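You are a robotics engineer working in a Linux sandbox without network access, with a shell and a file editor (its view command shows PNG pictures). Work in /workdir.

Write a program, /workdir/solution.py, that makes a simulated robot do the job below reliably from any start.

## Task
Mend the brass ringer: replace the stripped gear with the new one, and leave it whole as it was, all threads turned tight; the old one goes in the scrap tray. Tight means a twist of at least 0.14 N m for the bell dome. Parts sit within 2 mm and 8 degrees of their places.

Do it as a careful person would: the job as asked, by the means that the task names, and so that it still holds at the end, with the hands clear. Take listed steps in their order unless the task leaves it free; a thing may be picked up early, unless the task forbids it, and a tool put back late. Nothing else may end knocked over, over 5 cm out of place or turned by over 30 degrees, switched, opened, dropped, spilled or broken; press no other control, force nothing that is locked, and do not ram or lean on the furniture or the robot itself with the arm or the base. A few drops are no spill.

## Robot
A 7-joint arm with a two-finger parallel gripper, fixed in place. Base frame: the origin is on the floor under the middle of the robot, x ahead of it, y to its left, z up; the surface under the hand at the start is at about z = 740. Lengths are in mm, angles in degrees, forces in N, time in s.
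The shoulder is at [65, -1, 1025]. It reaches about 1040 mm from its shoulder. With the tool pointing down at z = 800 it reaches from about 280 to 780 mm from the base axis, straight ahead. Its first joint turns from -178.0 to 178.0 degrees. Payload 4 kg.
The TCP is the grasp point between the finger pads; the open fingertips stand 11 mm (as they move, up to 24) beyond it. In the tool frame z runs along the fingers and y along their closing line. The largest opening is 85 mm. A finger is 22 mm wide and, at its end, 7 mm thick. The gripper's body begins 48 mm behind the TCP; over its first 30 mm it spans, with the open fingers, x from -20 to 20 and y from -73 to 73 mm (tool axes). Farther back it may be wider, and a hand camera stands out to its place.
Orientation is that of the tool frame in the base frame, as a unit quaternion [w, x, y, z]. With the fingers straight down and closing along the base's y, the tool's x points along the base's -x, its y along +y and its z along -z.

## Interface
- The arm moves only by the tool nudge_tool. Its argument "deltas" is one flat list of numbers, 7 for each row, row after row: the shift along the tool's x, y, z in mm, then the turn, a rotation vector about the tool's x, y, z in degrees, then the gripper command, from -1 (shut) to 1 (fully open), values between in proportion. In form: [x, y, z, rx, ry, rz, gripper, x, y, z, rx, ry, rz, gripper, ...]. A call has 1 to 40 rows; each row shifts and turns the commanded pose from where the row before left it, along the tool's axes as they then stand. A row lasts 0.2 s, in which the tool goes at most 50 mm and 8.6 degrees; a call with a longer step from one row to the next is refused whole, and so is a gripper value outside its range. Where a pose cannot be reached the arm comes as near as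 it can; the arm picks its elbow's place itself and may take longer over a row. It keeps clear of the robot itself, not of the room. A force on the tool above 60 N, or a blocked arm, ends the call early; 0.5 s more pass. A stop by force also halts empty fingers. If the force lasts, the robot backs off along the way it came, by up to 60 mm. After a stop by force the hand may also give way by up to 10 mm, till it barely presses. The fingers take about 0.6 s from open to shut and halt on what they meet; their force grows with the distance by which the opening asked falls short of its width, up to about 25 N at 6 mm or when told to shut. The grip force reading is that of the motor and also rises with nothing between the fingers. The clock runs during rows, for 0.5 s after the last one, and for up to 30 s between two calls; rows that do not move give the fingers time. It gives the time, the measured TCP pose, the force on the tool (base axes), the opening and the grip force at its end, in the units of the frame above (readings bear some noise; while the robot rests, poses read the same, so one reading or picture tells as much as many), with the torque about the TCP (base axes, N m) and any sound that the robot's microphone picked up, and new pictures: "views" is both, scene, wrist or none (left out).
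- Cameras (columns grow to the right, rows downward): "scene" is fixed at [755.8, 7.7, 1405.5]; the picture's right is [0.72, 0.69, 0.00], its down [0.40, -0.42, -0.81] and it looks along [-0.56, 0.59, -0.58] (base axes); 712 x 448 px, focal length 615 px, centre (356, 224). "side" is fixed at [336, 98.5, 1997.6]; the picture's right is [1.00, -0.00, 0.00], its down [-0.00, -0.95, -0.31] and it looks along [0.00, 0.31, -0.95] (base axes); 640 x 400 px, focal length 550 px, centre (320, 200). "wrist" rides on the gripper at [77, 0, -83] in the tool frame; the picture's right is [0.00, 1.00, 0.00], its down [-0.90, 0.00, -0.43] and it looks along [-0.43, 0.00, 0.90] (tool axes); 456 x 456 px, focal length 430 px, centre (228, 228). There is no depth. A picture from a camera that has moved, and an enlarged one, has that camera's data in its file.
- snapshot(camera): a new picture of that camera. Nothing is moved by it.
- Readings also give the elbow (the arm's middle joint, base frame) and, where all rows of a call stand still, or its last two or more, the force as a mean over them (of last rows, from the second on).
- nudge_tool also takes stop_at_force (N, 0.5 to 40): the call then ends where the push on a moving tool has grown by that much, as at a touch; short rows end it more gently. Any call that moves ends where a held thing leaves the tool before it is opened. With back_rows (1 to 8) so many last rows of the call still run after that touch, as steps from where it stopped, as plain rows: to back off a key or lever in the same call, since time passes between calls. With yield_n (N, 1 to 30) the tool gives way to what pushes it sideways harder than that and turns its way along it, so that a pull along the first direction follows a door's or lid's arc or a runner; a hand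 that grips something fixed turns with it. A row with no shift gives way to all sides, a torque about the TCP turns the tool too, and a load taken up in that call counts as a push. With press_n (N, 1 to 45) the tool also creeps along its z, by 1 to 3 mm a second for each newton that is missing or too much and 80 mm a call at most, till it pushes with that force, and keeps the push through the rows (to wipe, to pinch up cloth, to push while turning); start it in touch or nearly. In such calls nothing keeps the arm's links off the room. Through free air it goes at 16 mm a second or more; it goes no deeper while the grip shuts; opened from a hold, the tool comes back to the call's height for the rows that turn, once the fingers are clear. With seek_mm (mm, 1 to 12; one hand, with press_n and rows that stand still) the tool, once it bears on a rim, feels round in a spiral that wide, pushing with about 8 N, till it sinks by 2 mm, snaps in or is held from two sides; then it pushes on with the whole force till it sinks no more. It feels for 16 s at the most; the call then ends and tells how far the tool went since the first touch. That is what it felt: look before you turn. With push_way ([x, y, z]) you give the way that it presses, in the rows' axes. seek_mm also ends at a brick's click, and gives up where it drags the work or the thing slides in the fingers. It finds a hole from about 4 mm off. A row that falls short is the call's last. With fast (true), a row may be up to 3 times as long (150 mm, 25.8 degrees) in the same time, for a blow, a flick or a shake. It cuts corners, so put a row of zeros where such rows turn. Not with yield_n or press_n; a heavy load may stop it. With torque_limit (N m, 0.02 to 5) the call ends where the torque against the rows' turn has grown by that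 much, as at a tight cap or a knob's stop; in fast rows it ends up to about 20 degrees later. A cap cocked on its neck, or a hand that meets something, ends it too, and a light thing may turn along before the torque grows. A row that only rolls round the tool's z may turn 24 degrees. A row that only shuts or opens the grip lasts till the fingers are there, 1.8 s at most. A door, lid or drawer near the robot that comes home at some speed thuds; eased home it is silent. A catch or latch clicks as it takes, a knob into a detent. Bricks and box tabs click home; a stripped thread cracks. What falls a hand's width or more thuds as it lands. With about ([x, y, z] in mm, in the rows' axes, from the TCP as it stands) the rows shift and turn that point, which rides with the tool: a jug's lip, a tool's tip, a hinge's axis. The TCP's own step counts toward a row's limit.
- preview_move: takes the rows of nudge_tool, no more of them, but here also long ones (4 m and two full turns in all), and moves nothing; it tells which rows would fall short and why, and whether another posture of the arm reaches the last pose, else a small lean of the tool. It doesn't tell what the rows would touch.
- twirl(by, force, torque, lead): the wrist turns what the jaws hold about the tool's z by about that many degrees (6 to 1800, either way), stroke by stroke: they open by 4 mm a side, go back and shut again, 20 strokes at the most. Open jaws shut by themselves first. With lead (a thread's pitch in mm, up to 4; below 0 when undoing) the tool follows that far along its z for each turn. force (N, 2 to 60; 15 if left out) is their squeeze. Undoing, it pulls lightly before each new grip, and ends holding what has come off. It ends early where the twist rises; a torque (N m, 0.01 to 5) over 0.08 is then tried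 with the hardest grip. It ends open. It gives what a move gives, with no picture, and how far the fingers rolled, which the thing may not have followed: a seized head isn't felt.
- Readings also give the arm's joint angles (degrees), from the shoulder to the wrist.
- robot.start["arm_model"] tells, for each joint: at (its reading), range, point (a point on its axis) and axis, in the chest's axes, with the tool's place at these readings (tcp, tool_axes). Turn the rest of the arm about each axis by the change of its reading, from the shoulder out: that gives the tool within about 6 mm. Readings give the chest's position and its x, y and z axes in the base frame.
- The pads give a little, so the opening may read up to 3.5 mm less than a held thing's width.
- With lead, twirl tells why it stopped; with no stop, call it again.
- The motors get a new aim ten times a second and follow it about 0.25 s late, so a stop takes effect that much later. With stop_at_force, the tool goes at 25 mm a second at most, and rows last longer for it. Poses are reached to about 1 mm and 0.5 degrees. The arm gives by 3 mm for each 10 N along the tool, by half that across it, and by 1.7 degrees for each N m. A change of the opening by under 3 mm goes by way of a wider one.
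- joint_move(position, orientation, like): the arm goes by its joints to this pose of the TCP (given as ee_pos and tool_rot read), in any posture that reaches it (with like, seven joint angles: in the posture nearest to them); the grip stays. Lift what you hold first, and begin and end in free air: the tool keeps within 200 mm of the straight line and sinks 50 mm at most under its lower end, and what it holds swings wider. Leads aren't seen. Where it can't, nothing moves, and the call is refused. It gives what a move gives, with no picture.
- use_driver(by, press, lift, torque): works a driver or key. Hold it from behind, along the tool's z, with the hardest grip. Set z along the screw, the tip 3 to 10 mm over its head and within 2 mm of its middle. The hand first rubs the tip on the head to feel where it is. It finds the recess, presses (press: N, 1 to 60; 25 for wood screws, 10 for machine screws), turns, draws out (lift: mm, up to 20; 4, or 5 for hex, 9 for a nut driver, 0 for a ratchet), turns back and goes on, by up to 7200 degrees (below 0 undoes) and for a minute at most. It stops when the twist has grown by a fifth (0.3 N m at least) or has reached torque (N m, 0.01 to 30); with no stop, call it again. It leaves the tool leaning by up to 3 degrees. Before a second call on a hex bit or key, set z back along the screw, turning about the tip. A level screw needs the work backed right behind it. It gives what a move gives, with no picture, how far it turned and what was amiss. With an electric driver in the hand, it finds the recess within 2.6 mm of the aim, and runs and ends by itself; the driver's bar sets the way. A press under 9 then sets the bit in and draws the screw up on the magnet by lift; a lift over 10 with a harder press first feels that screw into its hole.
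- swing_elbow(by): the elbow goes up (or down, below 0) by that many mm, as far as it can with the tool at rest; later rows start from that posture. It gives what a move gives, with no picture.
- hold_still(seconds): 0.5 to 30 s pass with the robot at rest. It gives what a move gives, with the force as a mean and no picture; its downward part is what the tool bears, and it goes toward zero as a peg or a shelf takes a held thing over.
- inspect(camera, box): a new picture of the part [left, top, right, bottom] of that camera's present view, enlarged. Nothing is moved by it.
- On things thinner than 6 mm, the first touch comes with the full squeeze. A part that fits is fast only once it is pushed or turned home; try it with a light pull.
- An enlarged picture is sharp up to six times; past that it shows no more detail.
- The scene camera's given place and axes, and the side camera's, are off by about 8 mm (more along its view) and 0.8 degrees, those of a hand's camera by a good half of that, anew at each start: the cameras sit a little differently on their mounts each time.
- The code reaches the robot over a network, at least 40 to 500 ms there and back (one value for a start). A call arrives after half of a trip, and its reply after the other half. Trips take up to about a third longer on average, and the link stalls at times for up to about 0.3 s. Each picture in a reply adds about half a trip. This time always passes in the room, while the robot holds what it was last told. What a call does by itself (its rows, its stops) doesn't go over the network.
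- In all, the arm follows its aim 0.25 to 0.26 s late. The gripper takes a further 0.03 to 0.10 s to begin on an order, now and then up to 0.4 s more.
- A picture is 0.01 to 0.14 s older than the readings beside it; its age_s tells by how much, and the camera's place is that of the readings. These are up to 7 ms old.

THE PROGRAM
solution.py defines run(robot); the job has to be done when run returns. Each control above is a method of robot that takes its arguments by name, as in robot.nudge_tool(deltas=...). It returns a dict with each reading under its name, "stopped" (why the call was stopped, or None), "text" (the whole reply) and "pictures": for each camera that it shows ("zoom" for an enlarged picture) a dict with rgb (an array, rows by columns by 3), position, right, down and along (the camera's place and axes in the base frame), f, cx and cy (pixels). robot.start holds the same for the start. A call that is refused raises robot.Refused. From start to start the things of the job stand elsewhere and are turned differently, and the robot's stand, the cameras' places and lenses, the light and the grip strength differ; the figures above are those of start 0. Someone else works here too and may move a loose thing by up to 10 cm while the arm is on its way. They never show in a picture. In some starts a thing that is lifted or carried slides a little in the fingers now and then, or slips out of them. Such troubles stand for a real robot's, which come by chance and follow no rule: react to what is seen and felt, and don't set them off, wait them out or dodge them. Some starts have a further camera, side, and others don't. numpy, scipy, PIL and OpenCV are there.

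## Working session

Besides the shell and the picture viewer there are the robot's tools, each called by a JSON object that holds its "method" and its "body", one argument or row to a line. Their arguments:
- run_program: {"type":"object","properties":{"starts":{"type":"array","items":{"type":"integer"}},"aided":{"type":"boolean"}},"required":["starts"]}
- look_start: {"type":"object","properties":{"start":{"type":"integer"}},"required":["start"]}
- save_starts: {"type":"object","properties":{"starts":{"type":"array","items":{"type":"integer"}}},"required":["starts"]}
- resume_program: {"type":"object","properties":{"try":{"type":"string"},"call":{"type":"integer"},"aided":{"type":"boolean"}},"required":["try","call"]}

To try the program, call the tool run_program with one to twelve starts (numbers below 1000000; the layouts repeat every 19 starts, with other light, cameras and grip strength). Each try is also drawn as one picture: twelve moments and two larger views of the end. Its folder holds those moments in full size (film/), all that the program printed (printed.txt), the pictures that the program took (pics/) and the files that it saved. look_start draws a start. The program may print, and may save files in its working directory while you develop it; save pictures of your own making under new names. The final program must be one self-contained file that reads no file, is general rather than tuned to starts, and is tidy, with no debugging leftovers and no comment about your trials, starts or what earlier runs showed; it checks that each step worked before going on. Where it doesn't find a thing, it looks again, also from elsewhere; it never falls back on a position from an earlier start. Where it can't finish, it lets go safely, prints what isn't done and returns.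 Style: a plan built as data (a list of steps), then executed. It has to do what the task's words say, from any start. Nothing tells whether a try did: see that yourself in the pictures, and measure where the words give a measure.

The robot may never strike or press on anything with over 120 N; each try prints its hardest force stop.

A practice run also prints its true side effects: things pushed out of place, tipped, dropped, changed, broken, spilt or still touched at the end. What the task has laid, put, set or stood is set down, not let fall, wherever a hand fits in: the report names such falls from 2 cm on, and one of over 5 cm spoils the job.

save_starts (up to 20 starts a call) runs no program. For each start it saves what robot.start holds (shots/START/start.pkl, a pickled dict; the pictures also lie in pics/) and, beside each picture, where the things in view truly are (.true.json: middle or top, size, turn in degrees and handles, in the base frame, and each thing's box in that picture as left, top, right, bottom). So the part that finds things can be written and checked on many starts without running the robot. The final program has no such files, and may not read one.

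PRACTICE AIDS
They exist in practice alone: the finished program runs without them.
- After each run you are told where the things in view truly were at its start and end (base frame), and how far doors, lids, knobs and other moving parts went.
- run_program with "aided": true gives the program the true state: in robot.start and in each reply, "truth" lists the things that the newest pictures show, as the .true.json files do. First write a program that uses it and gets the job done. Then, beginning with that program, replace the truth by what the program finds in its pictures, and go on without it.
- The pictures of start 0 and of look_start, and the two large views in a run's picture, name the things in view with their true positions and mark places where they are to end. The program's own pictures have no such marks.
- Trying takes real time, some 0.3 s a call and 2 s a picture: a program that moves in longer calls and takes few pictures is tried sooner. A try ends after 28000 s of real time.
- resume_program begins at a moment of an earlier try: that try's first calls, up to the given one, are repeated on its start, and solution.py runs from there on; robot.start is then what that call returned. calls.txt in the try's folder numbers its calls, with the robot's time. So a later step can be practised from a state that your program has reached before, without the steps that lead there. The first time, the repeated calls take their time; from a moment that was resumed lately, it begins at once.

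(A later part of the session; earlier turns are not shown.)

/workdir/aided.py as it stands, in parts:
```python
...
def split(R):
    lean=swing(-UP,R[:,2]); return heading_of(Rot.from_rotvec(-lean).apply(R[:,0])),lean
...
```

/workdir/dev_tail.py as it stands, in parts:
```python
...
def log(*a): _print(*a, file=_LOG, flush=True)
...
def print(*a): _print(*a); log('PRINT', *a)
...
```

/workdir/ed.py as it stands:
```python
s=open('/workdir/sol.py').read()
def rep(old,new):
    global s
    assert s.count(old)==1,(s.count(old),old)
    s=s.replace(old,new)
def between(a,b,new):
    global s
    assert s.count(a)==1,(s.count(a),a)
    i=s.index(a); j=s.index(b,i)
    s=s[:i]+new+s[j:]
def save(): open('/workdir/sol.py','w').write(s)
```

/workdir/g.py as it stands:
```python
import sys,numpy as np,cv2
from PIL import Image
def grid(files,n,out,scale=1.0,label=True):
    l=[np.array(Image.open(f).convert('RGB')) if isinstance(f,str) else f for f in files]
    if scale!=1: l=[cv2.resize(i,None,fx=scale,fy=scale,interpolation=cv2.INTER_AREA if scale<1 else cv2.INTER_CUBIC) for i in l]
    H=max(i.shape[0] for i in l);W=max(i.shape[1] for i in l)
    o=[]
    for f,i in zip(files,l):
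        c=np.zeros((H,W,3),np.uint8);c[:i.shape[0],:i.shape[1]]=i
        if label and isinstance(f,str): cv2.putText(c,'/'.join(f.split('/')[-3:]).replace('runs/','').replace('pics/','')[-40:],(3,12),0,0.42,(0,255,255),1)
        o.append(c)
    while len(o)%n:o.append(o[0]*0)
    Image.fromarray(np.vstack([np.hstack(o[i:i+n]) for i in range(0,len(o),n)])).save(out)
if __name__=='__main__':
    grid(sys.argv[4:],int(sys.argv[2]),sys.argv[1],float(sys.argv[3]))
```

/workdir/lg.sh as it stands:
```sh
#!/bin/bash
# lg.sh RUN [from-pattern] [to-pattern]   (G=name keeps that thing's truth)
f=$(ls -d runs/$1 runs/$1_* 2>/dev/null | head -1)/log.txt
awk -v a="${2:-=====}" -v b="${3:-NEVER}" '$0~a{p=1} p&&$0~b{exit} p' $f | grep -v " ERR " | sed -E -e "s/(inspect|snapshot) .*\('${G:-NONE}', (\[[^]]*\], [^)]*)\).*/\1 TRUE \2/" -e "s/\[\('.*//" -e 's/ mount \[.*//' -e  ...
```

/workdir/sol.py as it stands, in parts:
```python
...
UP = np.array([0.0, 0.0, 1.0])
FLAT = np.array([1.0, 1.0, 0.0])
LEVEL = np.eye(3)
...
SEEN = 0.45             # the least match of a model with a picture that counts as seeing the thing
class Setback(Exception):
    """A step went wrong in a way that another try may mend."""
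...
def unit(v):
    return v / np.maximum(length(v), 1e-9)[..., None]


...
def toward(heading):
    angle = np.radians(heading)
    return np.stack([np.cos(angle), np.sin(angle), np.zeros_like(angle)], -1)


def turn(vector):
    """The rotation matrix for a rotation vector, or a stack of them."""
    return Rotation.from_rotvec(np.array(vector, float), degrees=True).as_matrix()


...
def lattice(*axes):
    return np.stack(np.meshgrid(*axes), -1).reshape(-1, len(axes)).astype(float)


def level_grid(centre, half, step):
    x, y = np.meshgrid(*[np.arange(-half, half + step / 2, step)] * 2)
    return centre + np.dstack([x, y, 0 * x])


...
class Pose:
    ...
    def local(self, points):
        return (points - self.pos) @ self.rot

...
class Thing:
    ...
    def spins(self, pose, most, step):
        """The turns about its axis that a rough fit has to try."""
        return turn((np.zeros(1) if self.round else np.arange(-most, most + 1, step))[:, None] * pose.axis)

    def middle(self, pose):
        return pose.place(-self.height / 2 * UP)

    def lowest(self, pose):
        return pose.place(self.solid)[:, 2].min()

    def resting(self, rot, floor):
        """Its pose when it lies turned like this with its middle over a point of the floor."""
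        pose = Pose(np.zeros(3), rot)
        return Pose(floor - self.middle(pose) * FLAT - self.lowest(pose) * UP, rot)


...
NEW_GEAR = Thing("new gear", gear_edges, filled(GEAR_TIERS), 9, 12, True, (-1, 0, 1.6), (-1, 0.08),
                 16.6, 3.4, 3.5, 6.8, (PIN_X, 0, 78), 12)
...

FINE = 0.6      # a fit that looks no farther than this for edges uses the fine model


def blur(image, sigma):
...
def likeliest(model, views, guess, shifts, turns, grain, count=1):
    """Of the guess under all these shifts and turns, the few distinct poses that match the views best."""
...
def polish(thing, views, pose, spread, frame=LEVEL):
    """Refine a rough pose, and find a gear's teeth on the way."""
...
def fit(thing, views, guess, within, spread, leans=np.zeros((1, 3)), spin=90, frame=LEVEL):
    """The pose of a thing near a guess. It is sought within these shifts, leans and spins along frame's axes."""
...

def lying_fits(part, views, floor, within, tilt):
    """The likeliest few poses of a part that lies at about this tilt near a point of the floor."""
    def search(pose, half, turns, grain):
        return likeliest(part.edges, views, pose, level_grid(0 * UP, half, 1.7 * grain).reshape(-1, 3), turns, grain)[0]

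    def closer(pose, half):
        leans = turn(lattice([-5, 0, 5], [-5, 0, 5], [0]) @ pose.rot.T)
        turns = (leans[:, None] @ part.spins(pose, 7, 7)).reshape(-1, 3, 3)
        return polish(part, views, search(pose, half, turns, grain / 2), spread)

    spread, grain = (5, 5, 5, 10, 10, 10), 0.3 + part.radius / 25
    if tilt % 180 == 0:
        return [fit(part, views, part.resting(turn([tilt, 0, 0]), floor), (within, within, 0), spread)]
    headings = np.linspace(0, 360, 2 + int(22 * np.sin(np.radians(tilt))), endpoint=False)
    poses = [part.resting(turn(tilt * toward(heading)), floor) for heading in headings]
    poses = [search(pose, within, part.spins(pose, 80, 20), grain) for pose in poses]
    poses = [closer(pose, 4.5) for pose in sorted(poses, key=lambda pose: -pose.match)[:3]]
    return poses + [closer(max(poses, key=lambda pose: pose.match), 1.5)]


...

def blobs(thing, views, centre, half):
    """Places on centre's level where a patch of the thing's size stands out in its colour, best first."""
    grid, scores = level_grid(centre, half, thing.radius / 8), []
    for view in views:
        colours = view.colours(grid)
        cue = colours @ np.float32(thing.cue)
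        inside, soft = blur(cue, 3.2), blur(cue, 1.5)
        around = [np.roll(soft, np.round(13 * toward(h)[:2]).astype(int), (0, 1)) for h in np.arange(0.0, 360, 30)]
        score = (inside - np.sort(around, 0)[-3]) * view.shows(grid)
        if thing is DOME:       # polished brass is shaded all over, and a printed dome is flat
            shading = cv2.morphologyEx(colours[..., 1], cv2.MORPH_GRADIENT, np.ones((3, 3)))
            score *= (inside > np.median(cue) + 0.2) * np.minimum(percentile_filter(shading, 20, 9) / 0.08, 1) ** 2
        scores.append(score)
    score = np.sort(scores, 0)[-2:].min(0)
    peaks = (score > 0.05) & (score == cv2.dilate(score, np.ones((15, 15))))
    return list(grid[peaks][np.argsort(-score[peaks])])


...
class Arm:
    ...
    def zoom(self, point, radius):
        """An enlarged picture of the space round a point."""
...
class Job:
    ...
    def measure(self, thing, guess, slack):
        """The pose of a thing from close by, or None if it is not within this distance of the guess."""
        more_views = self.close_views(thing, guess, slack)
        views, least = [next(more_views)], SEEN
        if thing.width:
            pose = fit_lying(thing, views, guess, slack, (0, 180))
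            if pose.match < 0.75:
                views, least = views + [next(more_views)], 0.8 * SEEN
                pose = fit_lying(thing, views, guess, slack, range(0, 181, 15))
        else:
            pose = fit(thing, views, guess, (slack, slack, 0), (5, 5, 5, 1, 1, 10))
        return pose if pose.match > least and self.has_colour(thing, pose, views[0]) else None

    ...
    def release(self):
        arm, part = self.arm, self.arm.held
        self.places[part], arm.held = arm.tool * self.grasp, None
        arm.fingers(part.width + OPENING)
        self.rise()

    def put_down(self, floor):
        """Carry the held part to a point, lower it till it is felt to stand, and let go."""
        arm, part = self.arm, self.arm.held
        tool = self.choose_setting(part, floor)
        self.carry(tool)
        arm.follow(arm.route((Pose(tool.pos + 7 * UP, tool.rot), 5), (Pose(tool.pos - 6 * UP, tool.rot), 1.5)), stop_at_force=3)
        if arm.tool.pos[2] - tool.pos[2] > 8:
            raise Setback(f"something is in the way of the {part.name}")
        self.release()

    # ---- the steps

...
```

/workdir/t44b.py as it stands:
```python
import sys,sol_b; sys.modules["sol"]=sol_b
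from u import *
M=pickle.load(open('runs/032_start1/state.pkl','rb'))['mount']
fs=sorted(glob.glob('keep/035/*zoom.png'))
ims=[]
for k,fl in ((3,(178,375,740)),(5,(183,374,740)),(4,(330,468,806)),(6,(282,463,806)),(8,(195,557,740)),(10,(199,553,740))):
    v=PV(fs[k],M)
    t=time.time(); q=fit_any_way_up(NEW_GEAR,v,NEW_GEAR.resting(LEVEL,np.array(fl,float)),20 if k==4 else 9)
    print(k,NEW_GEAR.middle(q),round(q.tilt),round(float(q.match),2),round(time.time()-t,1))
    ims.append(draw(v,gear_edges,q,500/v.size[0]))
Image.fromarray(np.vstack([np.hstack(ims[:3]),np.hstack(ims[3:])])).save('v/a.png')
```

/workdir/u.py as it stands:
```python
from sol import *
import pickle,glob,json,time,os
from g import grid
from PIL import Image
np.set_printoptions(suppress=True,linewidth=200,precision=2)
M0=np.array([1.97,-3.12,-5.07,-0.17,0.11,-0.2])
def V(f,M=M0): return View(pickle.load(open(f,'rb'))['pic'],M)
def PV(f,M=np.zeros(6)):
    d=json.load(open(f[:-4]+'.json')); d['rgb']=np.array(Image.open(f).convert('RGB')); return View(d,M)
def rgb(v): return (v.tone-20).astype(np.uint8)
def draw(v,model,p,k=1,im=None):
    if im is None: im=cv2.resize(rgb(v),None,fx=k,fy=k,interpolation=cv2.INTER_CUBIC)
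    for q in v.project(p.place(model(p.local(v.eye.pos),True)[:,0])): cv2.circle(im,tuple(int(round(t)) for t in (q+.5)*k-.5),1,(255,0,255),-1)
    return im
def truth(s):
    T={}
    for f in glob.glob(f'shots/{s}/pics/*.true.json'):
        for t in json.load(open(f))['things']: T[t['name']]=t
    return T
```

View /workdir/v/a.png

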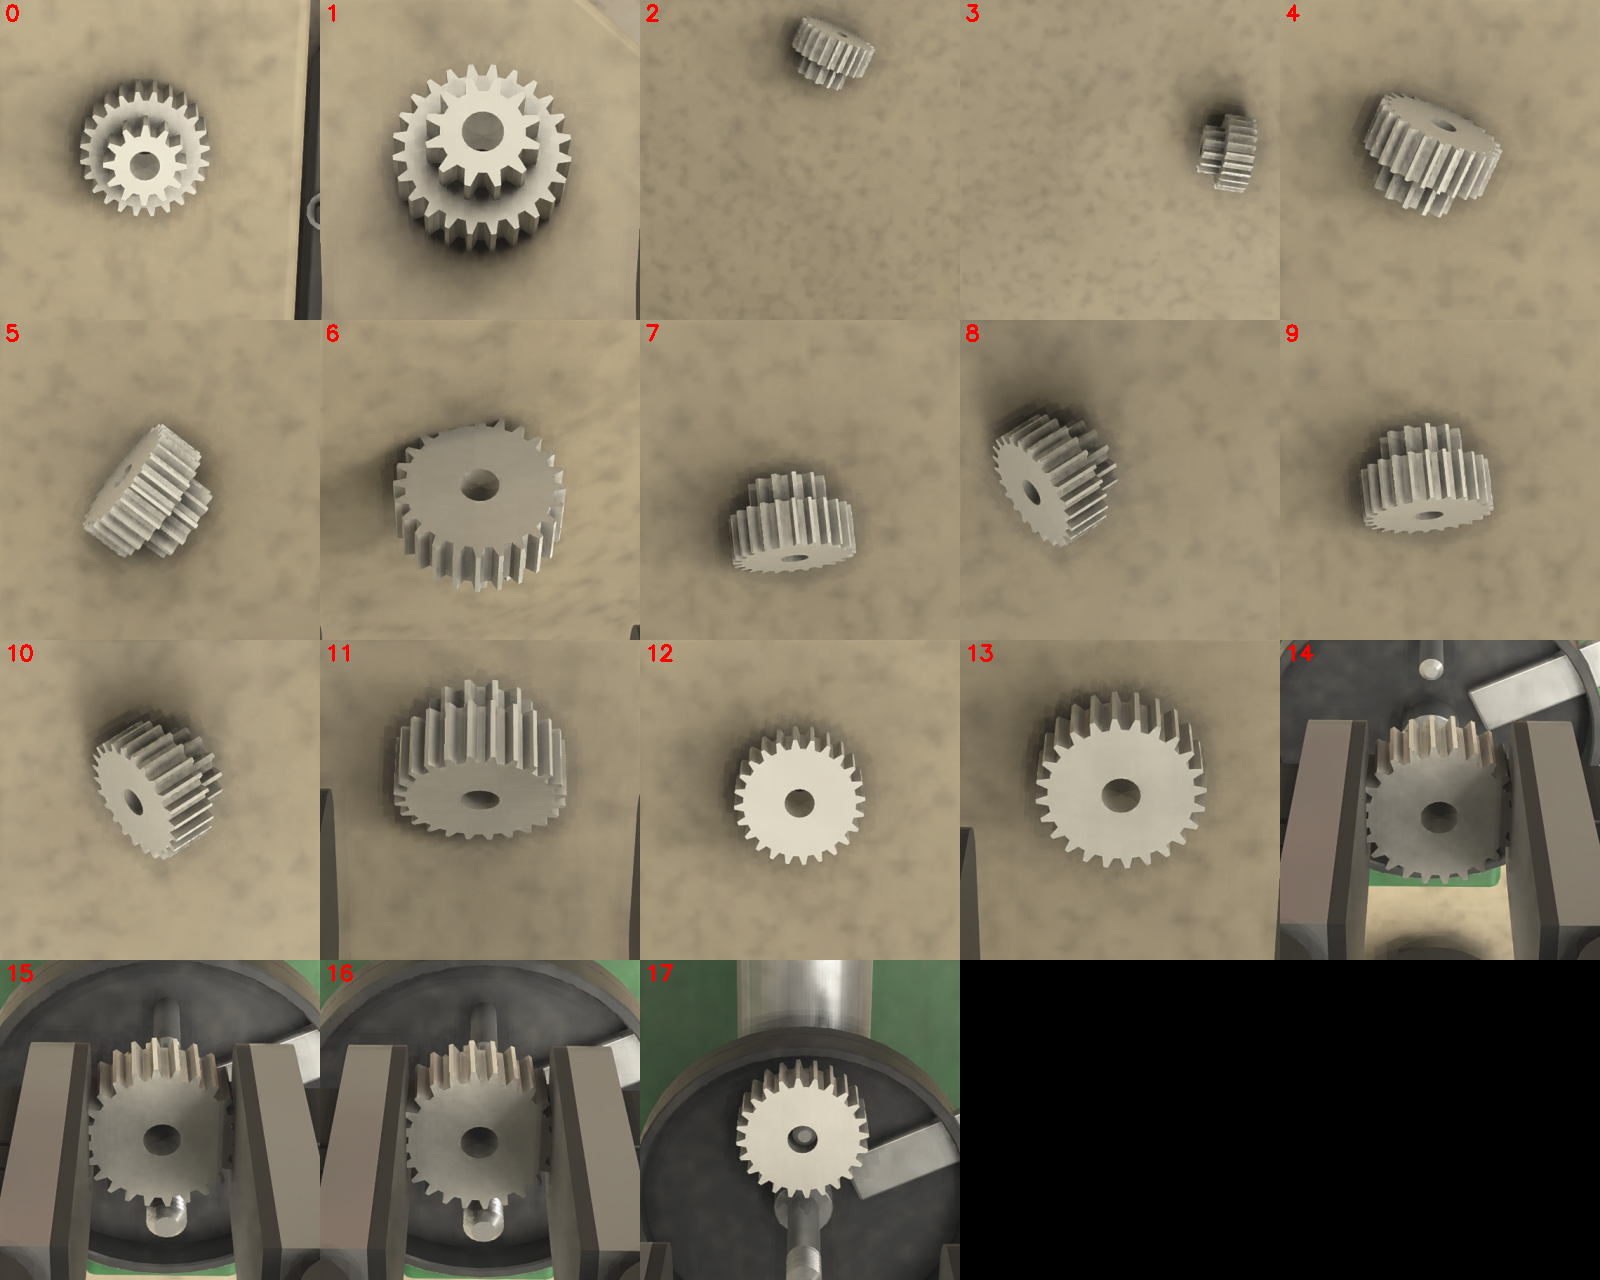

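```bash
cd /workdir && mkdir -p keep/036 && cp runs/036_start1/pics/*zoom.* keep/036/ && python - <<'E'
from ed import *
between('def lying_fits(','def blobs(','''def lying_fits(part, view, floor, within, tilt):
    """The likeliest few poses of a part that lies at about this tilt near a point of the floor."""
    def search(pose, half, turns, grain):
        return likeliest(part.edges, [view], pose, level_grid(0 * UP, half, 1.7 * grain).reshape(-1, 3), turns, grain)[0]

    def closer(pose, half):
        leans = turn(lattice([-5, 0, 5], [-5, 0, 5], [0]) @ pose.rot.T)
        turns = (leans[:, None] @ part.spins(pose, 7, 7)).reshape(-1, 3, 3)
        return polish(part, [view], search(pose, half, turns, grain / 2), LOOSE)

    if tilt % 180 == 0:
        return [fit(part, [view], part.resting(turn([tilt, 0, 0]), floor), (within, within, 0), LOOSE)]
    grain = 0.3 + part.radius / 25
    headings = np.linspace(0, 360, 2 + int(22 * np.sin(np.radians(tilt))), endpoint=False)
    poses = [part.resting(turn(tilt * toward(heading)), floor) for heading in headings]
    poses = [search(pose, within, part.spins(pose, 80, 20), grain) for pose in poses]
    poses = [closer(pose, 4.5) for pose in sorted(poses, key=lambda pose: -pose.match)[:3]]
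    return poses + [closer(max(poses, key=lambda pose: pose.match), 1.5)]


def fit_lying(part, views, guess, within, tilts):
    """The pose of a part that lies near a guess at about one of these tilts: found in one view, tried in all."""
    def ranked(poses, seen_in):
        def merit(pose):
            return (pose.match - 0.15) * np.sqrt(sum(len(part.edges(pose.local(view.eye.pos), True)) for view in seen_in))

        return sorted(poses, key=merit, reverse=True)

    floor, found = part.middle(guess) * FLAT + part.lowest(guess) * UP, []
    for view in views:
        poses = ranked([pose for tilt in tilts for pose in lying_fits(part, view, floor, within, tilt)], [view])
        if len(views) == 1:
            return poses[0]
        for pose in poses[:5]:
            depths = np.arange(-15, 15, 0.4)[:, None] * unit(pose.pos - view.eye.pos)
            found += [polish(part, views, rough, LOOSE)
                      for rough in likeliest(part.edges, views, pose, depths, LEVEL[None], 0.6 * part.grain, 2)]
    return ranked(found, views)[0]


''')
rep('''FINE = 0.6      # a fit that looks no farther than this for edges uses the fine model
''','''FINE = 0.6      # a fit that looks no farther than this for edges uses the fine model
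LOOSE = (5, 5, 5, 10, 10, 10)       # the spread of a fit that may go any way
''')
rep('''            raise Setback(f"something is in the way of the {part.name}")
        self.release()
''','''            raise Setback(f"something is in the way of the {part.name}")
        self.release()
        self.places[part].pos[2] += floor[2] - part.lowest(self.places[part])
''')
save()
E
cat > t44.py <<'E'
from u import *
M=pickle.load(open('runs/032_start1/state.pkl','rb'))['mount']
def zs(d): return sorted(glob.glob(f'keep/{d}/*zoom.png'),key=lambda f:int(f.split('/')[-1].split('_')[0]))
for d,ks,fl,w in (('036',(4,5),(180,377,740),9),('036',(7,8),(156,384,747),14),('036',(9,10),(147,383,740),9),('036',(2,3),(156,385,740),25),('035',(3,5),(183,374,740),9),('035',(8,10),(195,557,740),9),('035',(4,6),(330,468,806),20)):
    v=[PV(zs(d)[k],M) for k in ks]
    t=time.time(); q=fit_lying(NEW_GEAR,v,NEW_GEAR.resting(LEVEL,np.array(fl,float)),w,range(0,181,15))
    print(d,ks,NEW_GEAR.middle(q),round(q.tilt),round(float(q.match),2),round(time.time()-t,1))
E
python t44.py
```

```text
036 (4, 5) [181.36 379.21 747.6 ] 90 0.47 16.8
036 (7, 8) [147.02 384.89 744.94] 56 0.3 20.6
036 (9, 10) [147.32 384.76 745.25] 55 0.42 17.2
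036 (2, 3) [181.33 379.65 748.96] 89 0.35 49.6
035 (3, 5) [180.28 378.36 751.78] 90 0.48 22.4
035 (8, 10) [208.02 562.48 759.55] 69 0.11 26.6
035 (4, 6) [309.21 464.52 809.9 ] 83 0.09 37.4
```

```bash
cd /workdir && python - <<'E'
from ed import *
rep("views + [next(more_views)], 0.8 * SEEN","views + [next(more_views)], 0.55 * SEEN")
save()
E
cat sol.py dev_tail.py > solution.py; rm -f sol_a.py sol_b.py t44b.py
```

```text
(no output)
```

{"method": "run_program", "body": {
  "starts": [11,15,1,6],
  "aided": true
}}

```text
start 11: the program ran to its end; ended at 573 s after 191 calls; force stops 0; side effects: none; picture: runs/037_start11/film.png
truly, at the start (base frame, mm): new gear middle [386.0, 495.0, 746.0], turned 116.0 degrees; bell dome middle [380.0, 568.0, 826.0], turned 0.0 degrees; scrap tray top [562.0, 560.0, 744.0], turned 123.0 degrees
truly, at the end (base frame, mm): new gear middle [395.0, 568.0, 812.0], turned -153.0 degrees; bell dome middle [380.0, 568.0, 826.0], turned 61.0 degrees; stripped gear middle [565.0, 560.0, 750.0], turned 15.0 degrees; scrap tray top [562.0, 560.0, 744.0], turned 123.0 degrees; leaflet middle [398.0, 744.0, 873.0], turned 1.0 degrees; scrap tray middle [562.0, 560.0, 754.0], turned 123.0 degrees; swarf magnet middle [745.0, 503.0, 751.0], turned 0.0 degrees
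The ringer is mended.

start 15: the program ran to its end; ended at 514 s after 182 calls; force stops 0; side effects: none; picture: runs/037_start15/film.png
truly, at the start (base frame, mm): new gear middle [423.0, 487.0, 746.0], turned -149.0 degrees; bell dome middle [330.0, 568.0, 826.0], turned 0.0 degrees; scrap tray top [537.0, 570.0, 744.0], turned -171.0 degrees
truly, at the end (base frame, mm): new gear middle [346.0, 568.0, 812.0], turned -147.0 degrees; bell dome middle [330.0, 568.0, 826.0], turned 56.0 degrees; stripped gear middle [538.0, 573.0, 750.0], turned -89.0 degrees; scrap tray top [537.0, 570.0, 744.0], turned -171.0 degrees; leaflet middle [334.0, 744.0, 873.0], turned -2.0 degrees; scrap tray middle [537.0, 570.0, 754.0], turned -171.0 degrees; swarf magnet middle [695.0, 503.0, 751.0], turned 0.0 degrees
The ringer is mended.

start 1: the program ran to its end; ended at 578 s after 206 calls; force stops 0; side effects: none; picture: runs/037_start1/film.png
truly, at the start (base frame, mm): new gear middle [297.0, 423.0, 747.0], turned 2.0 degrees; bell dome middle [330.0, 468.0, 826.0], turned 0.0 degrees; scrap tray top [475.0, 483.0, 744.0], turned -6.0 degrees
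truly, at the end (base frame, mm): new gear middle [346.0, 468.0, 812.0], turned 0.0 degrees; bell dome middle [330.0, 468.0, 826.0], turned 52.0 degrees; scrap tray top [475.0, 483.0, 744.0], turned -6.0 degrees; leaflet middle [330.0, 644.0, 873.0], turned 0.0 degrees; scrap tray middle [475.0, 483.0, 754.0], turned -6.0 degrees; swarf magnet middle [695.0, 403.0, 751.0], turned 0.0 degrees
fit the new gear: the new gear has left the fingers
The ringer is mended.

start 6: the program ran to its end; ended at 494 s after 179 calls; force stops 0; side effects: none; picture: runs/037_start6/film.png
truly, at the start (base frame, mm): new gear middle [461.0, 402.0, 746.0], turned 57.0 degrees; bell dome middle [330.0, 518.0, 826.0], turned 0.0 degrees; scrap tray top [535.0, 483.0, 744.0], turned 0.0 degrees; scrap tray middle [535.0, 483.0, 754.0], turned 0.0 degrees
truly, at the end (base frame, mm): new gear middle [346.0, 518.0, 812.0], turned 57.0 degrees; bell dome middle [330.0, 518.0, 826.0], turned 51.0 degrees; stripped gear middle [533.0, 482.0, 750.0], turned -60.0 degrees; scrap tray top [535.0, 483.0, 744.0], turned 0.0 degrees; leaflet middle [399.0, 692.0, 873.0], turned 2.0 degrees; scrap tray middle [535.0, 483.0, 754.0], turned 0.0 degrees; swarf magnet middle [695.0, 453.0, 751.0], turned 0.0 degrees
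The ringer is mended.
```

```bash
cd /workdir; for s in 11 15 1 6; do echo "== $s"; grep -E "^(measure|fit_lying|holds_twist|PRINT)" runs/037_start$s/log.txt | grep -v "^measure.*None" | grep -E "^fit_lying|PRINT|holds" | sed -E 's/ to -?[0-9]+ x [-0-9.]+//; s/fit_lying //' | tr '\n' ';' | cut -c1-1500; echo; done
```

```text
== 11
new gear -> <[386.17 495.01 752.76] tilt 0.1 m 0.98> 0.5s;striker -> <[379.2  567.73 823.69] tilt 1.2 m 0.90> 1.3s;stripped gear -> <[395.29 567.7  818.25] tilt 0.2 m 0.82> 0.5s;stripped gear -> <[564.5  559.81 756.47] tilt 0.1 m 0.84> 0.5s;new gear -> <[386.04 494.8  753.04] tilt 0.2 m 0.98> 0.6s;new gear -> <[394.99 567.88 818.31] tilt 0.1 m 0.98> 0.5s;striker -> <[441.26 453.82 752.73] tilt 1.2 m 0.90> 1.2s;striker -> <[379.04 567.83 823.89] tilt 1.3 m 0.88> 1.5s;dome -> <[278.6  493.59 762.51] tilt 1.4 m 0.94> 0.5s;dome -> <[380.   567.09 839.05] tilt 2.9 m 0.94> 0.4s;holds_twist  -> True ;dome -> <[379.78 567.21 835.77] tilt 2.6 m 0.92> 0.4s;PRINT The ringer is mended.;

== 15
new gear -> <[372.25 554.65 750.88] tilt 2.0 m 0.04> 0.5s;new gear -> <[371.99 565.24 739.92] tilt 96.5 m 0.13> 19.6s;new gear -> <[423.37 487.45 752.63] tilt 0.0 m 0.98> 0.6s;striker -> <[329.55 568.41 824.57] tilt 1.0 m 0.88> 1.1s;stripped gear -> <[345.61 568.68 818.58] tilt 0.1 m 0.84> 0.5s;stripped gear -> <[537.35 573.13 756.44] tilt 0.0 m 0.86> 0.5s;new gear -> <[423.33 487.51 752.95] tilt 0.1 m 0.98> 0.5s;new gear -> <[345.76 568.46 818.68] tilt 0.2 m 0.98> 0.5s;striker -> <[363.59 457.64 754.08] tilt 1.0 m 0.92> 1.2s;striker -> <[329.72 568.55 823.96] tilt 1.5 m 0.88> 1.3s;dome -> <[229.24 494.07 762.09] tilt 1.0 m 0.93> 0.4s;dome -> <[330.32 568.1  838.86] tilt 3.3 m 0.93> 0.4s;holds_twist  -> True ;dome -> <[329.66 568.52 836.99] tilt 0.3 m 0.91> 0.5s;PRINT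 The ringer is mended.;

== 1
new gear -> <[296.35 422.68 753.2 ] tilt 10.8 m 0.99> 0.5s;striker -> <[330.23 468.88 825.79] tilt 0.3 m 0.88> 1.2s;stripped gear -> <[345.3  468.69 818.38] tilt 0.0 m 0.83> 0.5s;stripped gear -> <[473.6  483.91 756.51] tilt 0.2 m 0.86> 0.5s;new gear -> <[296.25 422.26 753.22] tilt 10.7 m 0.99> 0.6s;PRINT fit the new gear: the new gear has left the fingers;new gear -> <[300.37 382.91 751.59] tilt 2.1 m 0.13> 0.5s;new gear -> <[307.14 381.3  744.76] tilt 92.3 m 0.31> 16.6s;new gear -> <[301.   357.23 752.88] tilt 0.2 m 0.98> 0.5s;new gear -> <[345.59 468.8  818.31] tilt 0.0 m 0.97> 0.5s;striker -> <[408.69 383.06 753.92] tilt 0.9 m 0.93> 1.3s;striker -> <[330.62 468.31 825.7 ] tilt 0.3 m 0.85> 1.3s;dome -> <[211.93 425.2  762.4 ] tilt 1.2 m 0.93> 0.5s;dome -> <[330.36 468.33 839.  ] tilt 3.2 m 0.93> 0.4s;holds_twist  -> True ;dome -> <[329.94 468.29 835.54] tilt 2.7 m 0.93> 0.5s;PRINT The ringer is mended.;

== 6
new gear -> <[460.33 401.38 753.12] tilt 0.0 m 0.97> 0.5s;striker -> <[330.29 517.64 825.98] tilt 0.6 m 0.88> 1.4s;stripped gear -> <[345.88 517.46 818.31] tilt 0.2 m 0.84> 0.5s;stripped gear -> <[532.35 481.51 756.43] tilt 0.2 m 0.87> 0.5s;new gear -> <[460.81 401.77 752.94] tilt 0.2 m 0.98> 0.6s;new gear -> <[345.31 518.06 818.94] tilt 0.1 m 0.96> 0.5s;striker -> <[205.66 527.28 755.7 ] tilt 0.5 m 0.92> 1.2s;striker -> <[330.55 517.47 826.13] tilt 0.4 m 0.87> 1.2s;dome -> <[227.38 442.89 763.21] tilt 2.7 m 0.91> 0.5s;dome -> <[329.07 517.72 840.15] tilt 0.2 m 0.92> 0.4s;holds_twist  -> True ;dome -> <[329.12 518.08 837.39] tilt 0.2 m 0.92> 0.4s;PRINT The ringer is mended.;
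```

View /workdir/runs/037_start11/film.png

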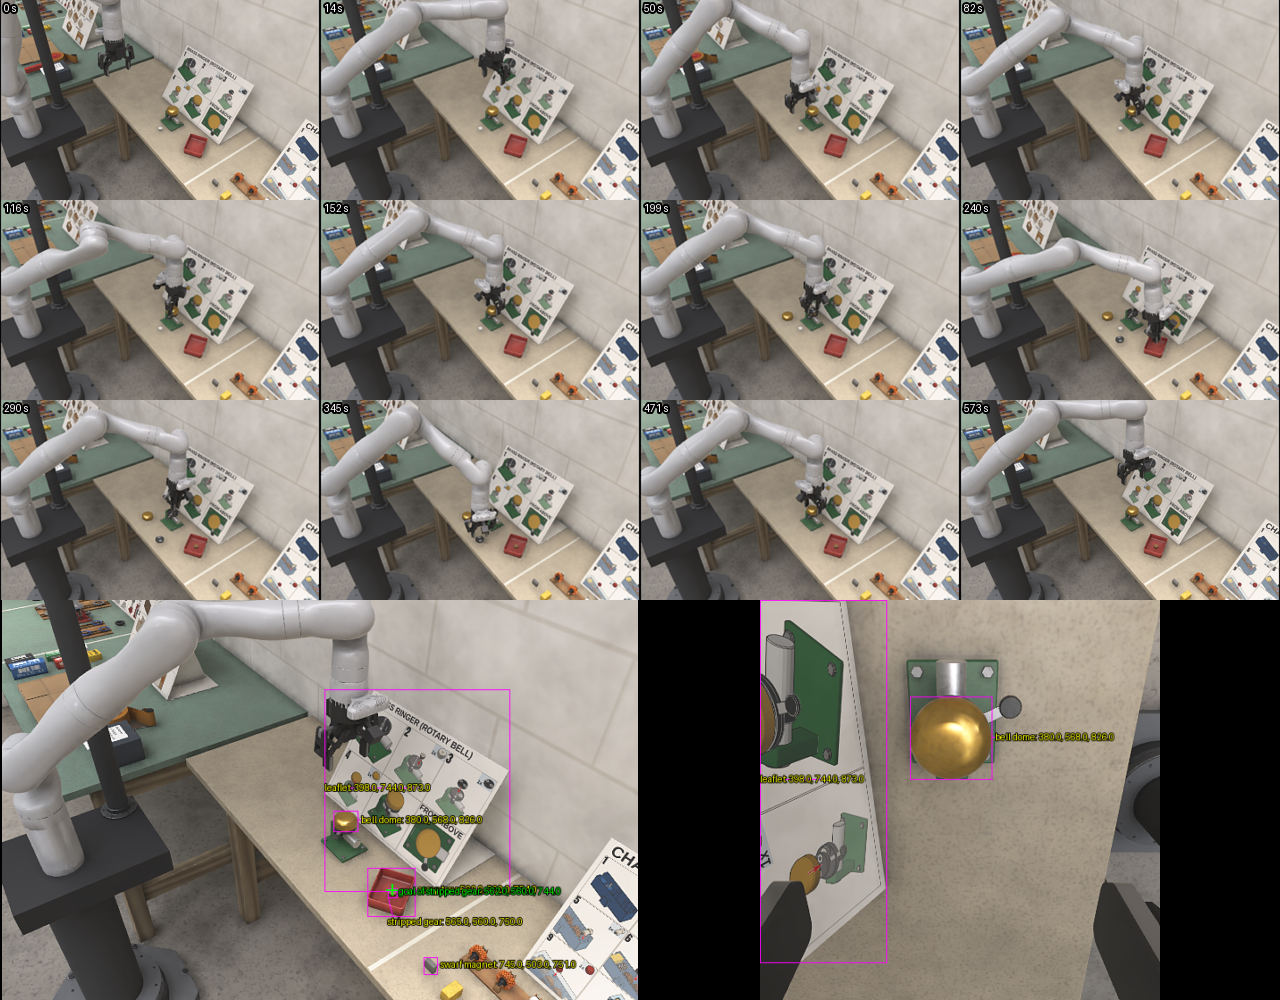

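```bash
cd /workdir && G="new gear" W=160 ./lg.sh 037_start1 "===== fit the new" "===== fit the striker" | head -48
```

```text
===== fit the new gear 91
  #92 230.9 nudge 9  [296.2, 423.0, 885.9] F [-0.1, 0.0, -0.7] gap 85.1 j7 -58.7  
  #93 inspect TRUE [297.0, 423.0, 747.0], 11, 2.0
fit new gear  <[296.29 423.8  752.44] tilt 0.0 to 0 x 0.0> -> <[296.25 422.26 753.22] tilt 10.7 to -87 x 9.4 m 0.99> 0.3s
fit new gear  <[296.29 423.8  740.44] tilt 0.0 to -90 x 0.0> -> <[294.36 422.52 739.53] tilt 173.9 to 166 x -10.0 m 0.26> 0.3s
fit_lying new gear -> <[296.25 422.26 753.22] tilt 10.7 to -87 x 9.4 m 0.99> 0.6s
measure  new gear -> <[296.25 422.26 753.22] tilt 10.7 to -87 x 9.4 m 0.99> 
choose_grasp  new gear -> <[296.41 411.78 768.54] tilt 149.3 to 91 x 89.8> 
  #94 238.8 nudge 2  [296.3, 423.2, 885.8] F [-0.2, 0.1, -0.8] gap 28.6 j7 -58.7  
  #95 242.6 nudge 16  [297.7, 375.5, 885.3] F [-0.3, -0.7, 0.3] gap 28.6 j7 41.5  
  #96 243.8 nudge 3  [297.6, 374.6, 828.1] F [-0.4, 0.3, 0.4] gap 28.6 j7 42.1  
  #97 246.2 nudge 9 {sf: 6} [298.2, 396.9, 791.5] F [0.1, 0.1, -0.3] gap 28.6 j7 42.0  
  #98 inspect TRUE [297.0, 423.0, 747.0], 11, 2.0
fit new gear  <[296.25 422.26 753.22] tilt 10.7 to -87 x 9.4 m 0.99> -> <[296.   422.99 753.09] tilt 10.7 to -87 x -5.4 m 0.97> 0.3s
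  #99 248.9 nudge 9 {sf: 4} [296.6, 411.7, 767.8] F [0.6, 0.2, -0.4] gap 28.6 j7 42.0  
  #100 250.1 nudge 2  [296.3, 411.5, 767.4] F [-0.5, -0.6, 0.1] gap 17.1 j7 42.1  
held_squarely  new gear -> False 
free_spot  new gear -> [306.42 356.32 739.63] 
choose_setting  new gear -> <[298.38 356.31 767.92] tilt 160.0 to 0 x 0.1> 
  #101 260.4 nudge 25  [298.2, 378.6, 820.2] F [0.1, 0.1, -0.3] gap 13.0 j7 10.1  STOP 18: the held thing left the tool; the commanded pose is now the measured 
PRINT fit the new gear: the new gear has left the fingers
  #102 264.6 nudge 18  [298.1, 378.3, 884.7] F [-0.4, 0.8, -0.3] gap 13.0 j7 -44.6  
  #103 inspect TRUE [303.0, 384.0, 748.0], 90, 36.0
fit new gear  <[297.73 379.15 752.22] tilt 0.0 to 0 x 0.0> -> <[300.37 382.91 751.59] tilt 2.1 to 96 x 5.6 m 0.13> 0.2s
fit new gear  <[297.73 379.15 740.22] tilt 0.0 to -90 x 0.0> -> <[304.78 384.65 740.32] tilt 178.4 to -24 x 12.2 m 0.10> 0.3s
fit_lying new gear -> <[300.37 382.91 751.59] tilt 2.1 to 96 x 5.6 m 0.13> 0.5s
  #104 267.8 nudge 10  [298.9, 379.0, 884.1] F [0.2, -0.2, -0.8] gap 13.0 j7 -107.4  
  #105 inspect TRUE [303.0, 384.0, 748.0], 90, 36.0
fit new gear  <[297.73 379.15 752.22] tilt 0.0 to 0 x 0.0> -> <[300.37 382.91 751.59] tilt 2.1 to 96 x 5.6 m 0.13> 0.2s
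fit new gear  <[297.73 379.15 740.22] tilt 0.0 to -90 x 0.0> -> <[304.78 384.65 740.32] tilt 178.4 to -24 x 12.2 m 0.10> 0.2s
fit new gear  <[297.73 379.15 752.22] tilt 0.0 to 0 x 0.0> -> <[304.78 386.5  752.19] tilt 1.4 to -95 x -0.6 m 0.09> 0.2s
fit new gear  <[297.73 379.15 740.22] tilt 0.0 to -90 x 0.0> -> <[302.71 384.88 740.64] tilt 177.7 to -180 x -7.8 m 0.11> 0.2s
fit_lying new gear -> <[307.14 381.3  744.76] tilt 92.3 to -58 x 33.7 m 0.31> 16.6s
measure  new gear -> <[307.14 381.3  744.76] tilt 92.3 to -58 x 33.7 m 0.31> 
choose_grasp  new gear -> <[314.47 381.07 767.33] tilt 135.5 to 139 x 109.5> 
  #106 287.0 nudge 2  [299.1, 378.9, 884.2] F [0.4, -0.4, 0.6] gap 29.0 j7 -107.3  
  #107 293.6 nudge 30  [352.9, 347.2, 885.1] F [0.1, 0.2, 0.3] gap 29.0 j7 106.7  
  #108 294.8 nudge 3  [350.7, 347.2, 815.1] F [0.1, 0.0, -0.4] gap 29.0 j7 111.2  
  #109 297.2 nudge 9 {sf: 6} [330.1, 366.4, 787.1] F [-1.5, -0.1, 0.6] gap 29.0 j7 112.1  
  #110 inspect TRUE [303.0, 384.0, 748.0], 90, 36.0
fit new gear  <[307.14 381.3  744.76] tilt 92.3 to -58 x 33.7 m 0.31> -> <[306.03 381.27 745.3 ] tilt 92.3 to -57 x 34.2 m 0.37> 0.3s
  #111 300.0 nudge 9 {sf: 4} [314.4, 380.4, 769.0] F [0.3, -0.8, 1.5] gap 29.0 j7 113.4  
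  #112 300.8 nudge 1  [314.1, 380.2, 769.0] F [0.5, 1.6, 3.4] gap 29.2 j7 113.7  
  #113 301.6 nudge 1  [314.3, 380.1, 768.9] F [0.9, -0.9, 5.4] gap 28.6 j7 113.7  
  #114 302.4 nudge 1  [314.6, 380.5, 768.6] F [1.8, -1.3, 7.3] gap 28.6 j7 113.7  
  #115 303.6 nudge 2  [314.9, 380.4, 767.8] F [2.5, 0.2, 4.7] gap 17.4 j7 113.8  
held_squarely  new gear -> False 
free_spot  new gear -> [306.42 356.32 739.63] 
```

```bash
cd /workdir && python - <<'E'
from ed import *
rep('''                pose = fit_lying(thing, views, guess, slack, range(0, 181, 15))
''','''                pose = fit_lying(thing, views, guess, slack, range(0, 181, 15))
            sight = unit(views[0].eye.pos - pose.pos)
            pose.pos = pose.pos + max(self.table - thing.lowest(pose), 0) / sight[2] * sight
''')
save()
E
cat sol.py dev_tail.py > solution.py
cat > sm.sh <<'E'
#!/bin/bash
# sm.sh RUN: one line of matches per start
for d in runs/$1_*; do echo -n "${d#runs/}: "; grep -E "^fit_lying|PRINT|holds" $d/log.txt | sed -E 's/fit_lying (new|stripped|striker|dome)[^<]*<[^]]*\] tilt ([0-9]+)\.[0-9] to .* m ([-0-9.]+)>.*/\1 t\2 \3/; s/holds_twist +-> //; s/PRINT //' | tr '\n' ';' | cut -c1-${W:-900}; echo; done
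E
chmod +x sm.sh
```

```text
(no output)
```

{"method": "run_program", "body": {
  "starts": [8,10,12,13,14,16,18],
  "aided": true
}}

```text
start 8: the program ran to its end; ended at 504 s after 180 calls; force stops 0; side effects: none; picture: runs/038_start8/film.png
truly, at the start (base frame, mm): new gear middle [162.0, 410.0, 746.0], turned 142.0 degrees; bell dome middle [280.0, 518.0, 826.0], turned 0.0 degrees; scrap tray top [472.0, 520.0, 744.0], turned -9.0 degrees; scrap tray middle [472.0, 520.0, 754.0], turned -9.0 degrees; swarf magnet middle [645.0, 453.0, 751.0], turned 0.0 degrees; wiper pad middle [710.0, 443.0, 754.0], turned 0.0 degrees; brush wheel middle [684.0, 538.0, 765.0], turned 0.0 degrees
truly, at the end (base frame, mm): new gear middle [296.0, 517.0, 812.0], turned 143.0 degrees; bell dome middle [280.0, 518.0, 826.0], turned 37.0 degrees; stripped gear middle [470.0, 521.0, 750.0], turned -75.0 degrees; scrap tray top [472.0, 520.0, 744.0], turned -9.0 degrees; leaflet middle [388.0, 691.0, 873.0], turned -1.0 degrees; scrap tray middle [472.0, 520.0, 754.0], turned -9.0 degrees; swarf magnet middle [645.0, 453.0, 751.0], turned 0.0 degrees
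The ringer is mended.

start 10: the program ran to its end; ended at 592 s after 205 calls; force stops 0; side effects: none; picture: runs/038_start10/film.png
truly, at the start (base frame, mm): new gear middle [320.0, 378.0, 746.0], turned -22.0 degrees; bell dome middle [230.0, 468.0, 826.0], turned 0.0 degrees; scrap tray top [435.0, 433.0, 744.0], turned 0.0 degrees; leaflet middle [230.0, 644.0, 873.0], turned 0.0 degrees
truly, at the end (base frame, mm): new gear middle [246.0, 468.0, 812.0], turned -23.0 degrees; bell dome middle [230.0, 468.0, 826.0], turned 60.0 degrees; stripped gear middle [434.0, 433.0, 750.0], turned -56.0 degrees; scrap tray top [435.0, 433.0, 744.0], turned 0.0 degrees; leaflet middle [230.0, 644.0, 873.0], turned 0.0 degrees; scrap tray middle [435.0, 433.0, 754.0], turned 0.0 degrees; swarf magnet middle [595.0, 403.0, 751.0], turned 0.0 degrees
put the stripped gear in the scrap tray: something is in the way of the stripped gear
put the stripped gear in the scrap tray: the stripped gear has left the fingers
put the dome on and screw it tight: the dome is no longer where it was
The ringer is mended.

start 12: the program ran to its end; ended at 481 s after 176 calls; force stops 0; side effects: none; picture: runs/038_start12/film.png
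truly, at the start (base frame, mm): new gear middle [310.0, 332.0, 746.0], turned -142.0 degrees; bell dome middle [330.0, 418.0, 826.0], turned 0.0 degrees; scrap tray top [535.0, 383.0, 744.0], turned 0.0 degrees; scrap tray middle [535.0, 383.0, 754.0], turned 0.0 degrees; leaflet middle [344.0, 572.0, 873.0], turned -1.0 degrees; swarf magnet middle [695.0, 353.0, 751.0], turned 0.0 degrees
truly, at the end (base frame, mm): new gear middle [346.0, 418.0, 812.0], turned -172.0 degrees; bell dome middle [330.0, 418.0, 826.0], turned 38.0 degrees; stripped gear middle [538.0, 383.0, 750.0], turned -60.0 degrees; scrap tray top [535.0, 383.0, 744.0], turned 0.0 degrees; leaflet middle [344.0, 572.0, 873.0], turned -1.0 degrees; scrap tray middle [535.0, 383.0, 754.0], turned 0.0 degrees; swarf magnet middle [695.0, 353.0, 751.0], turned 0.0 degrees
The ringer is mended.

start 13: the program ran to its end; ended at 506 s after 185 calls; force stops 0; side effects: none; picture: runs/038_start13/film.png
truly, at the start (base frame, mm): new gear middle [322.0, 368.0, 746.0], turned -74.0 degrees; bell dome middle [280.0, 468.0, 826.0], turned 0.0 degrees; scrap tray top [418.0, 400.0, 744.0], turned 80.0 degrees; scrap tray middle [418.0, 400.0, 754.0], turned 80.0 degrees; leaflet middle [279.0, 626.0, 873.0], turned -3.0 degrees
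truly, at the end (base frame, mm): new gear middle [296.0, 468.0, 812.0], turned -43.0 degrees; bell dome middle [280.0, 468.0, 826.0], turned 60.0 degrees; stripped gear middle [418.0, 399.0, 750.0], turned -14.0 degrees; scrap tray top [418.0, 400.0, 744.0], turned 80.0 degrees; leaflet middle [279.0, 626.0, 873.0], turned -3.0 degrees; scrap tray middle [418.0, 400.0, 754.0], turned 80.0 degrees; swarf magnet middle [645.0, 403.0, 751.0], turned 0.0 degrees
The ringer is mended.

start 14: the program ran to its end; ended at 545 s after 184 calls; force stops 0; side effects: none; picture: runs/038_start14/film.png
truly, at the start (base frame, mm): new gear middle [362.0, 298.0, 746.0], turned 59.0 degrees; bell dome middle [330.0, 418.0, 826.0], turned 0.0 degrees; scrap tray top [535.0, 383.0, 744.0], turned 0.0 degrees; leaflet middle [306.0, 589.0, 873.0], turned 1.0 degrees
truly, at the end (base frame, mm): new gear middle [346.0, 418.0, 812.0], turned 60.0 degrees; bell dome middle [330.0, 418.0, 826.0], turned 67.0 degrees; stripped gear middle [533.0, 383.0, 750.0], turned -60.0 degrees; scrap tray top [535.0, 383.0, 744.0], turned 0.0 degrees; leaflet middle [306.0, 589.0, 873.0], turned 1.0 degrees; scrap tray middle [535.0, 383.0, 754.0], turned 0.0 degrees; swarf magnet middle [695.0, 353.0, 751.0], turned 0.0 degrees
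The ringer is mended.

start 16: the program ran to its end; ended at 538 s after 190 calls; force stops 0; side effects: none; picture: runs/038_start16/film.png
truly, at the start (base frame, mm): new gear middle [425.0, 397.0, 746.0], turned 11.0 degrees; bell dome middle [330.0, 468.0, 826.0], turned 0.0 degrees; scrap tray top [535.0, 433.0, 744.0], turned 0.0 degrees
truly, at the end (base frame, mm): new gear middle [346.0, 468.0, 812.0], turned 10.0 degrees; bell dome middle [330.0, 468.0, 826.0], turned 61.0 degrees; stripped gear middle [538.0, 432.0, 750.0], turned -60.0 degrees; scrap tray top [535.0, 433.0, 744.0], turned 0.0 degrees; leaflet middle [271.0, 627.0, 873.0], turned -2.0 degrees; scrap tray middle [535.0, 433.0, 754.0], turned 0.0 degrees; swarf magnet middle [695.0, 403.0, 751.0], turned 0.0 degrees
set the dome aside: the dome has left the fingers
The ringer is mended.

start 18: the program ran to its end; ended at 545 s after 201 calls; force stops 0; side effects: none; picture: runs/038_start18/film.png
truly, at the start (base frame, mm): new gear middle [168.0, 388.0, 746.0], turned -95.0 degrees; bell dome middle [230.0, 468.0, 826.0], turned 0.0 degrees; scrap tray top [406.0, 461.0, 744.0], turned -115.0 degrees; scrap tray middle [406.0, 461.0, 754.0], turned -115.0 degrees; swarf magnet middle [595.0, 403.0, 751.0], turned 0.0 degrees; wiper pad middle [660.0, 393.0, 754.0], turned 0.0 degrees
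truly, at the end (base frame, mm): new gear middle [246.0, 468.0, 812.0], turned -96.0 degrees; bell dome middle [230.0, 468.0, 826.0], turned 68.0 degrees; stripped gear middle [405.0, 460.0, 750.0], turned -15.0 degrees; scrap tray top [406.0, 461.0, 744.0], turned -115.0 degrees; leaflet middle [230.0, 644.0, 873.0], turned 0.0 degrees; scrap tray middle [406.0, 461.0, 754.0], turned -115.0 degrees; swarf magnet middle [595.0, 403.0, 751.0], turned 0.0 degrees
put the dome on and screw it tight: the dome is no longer where it was
The ringer is mended.
```

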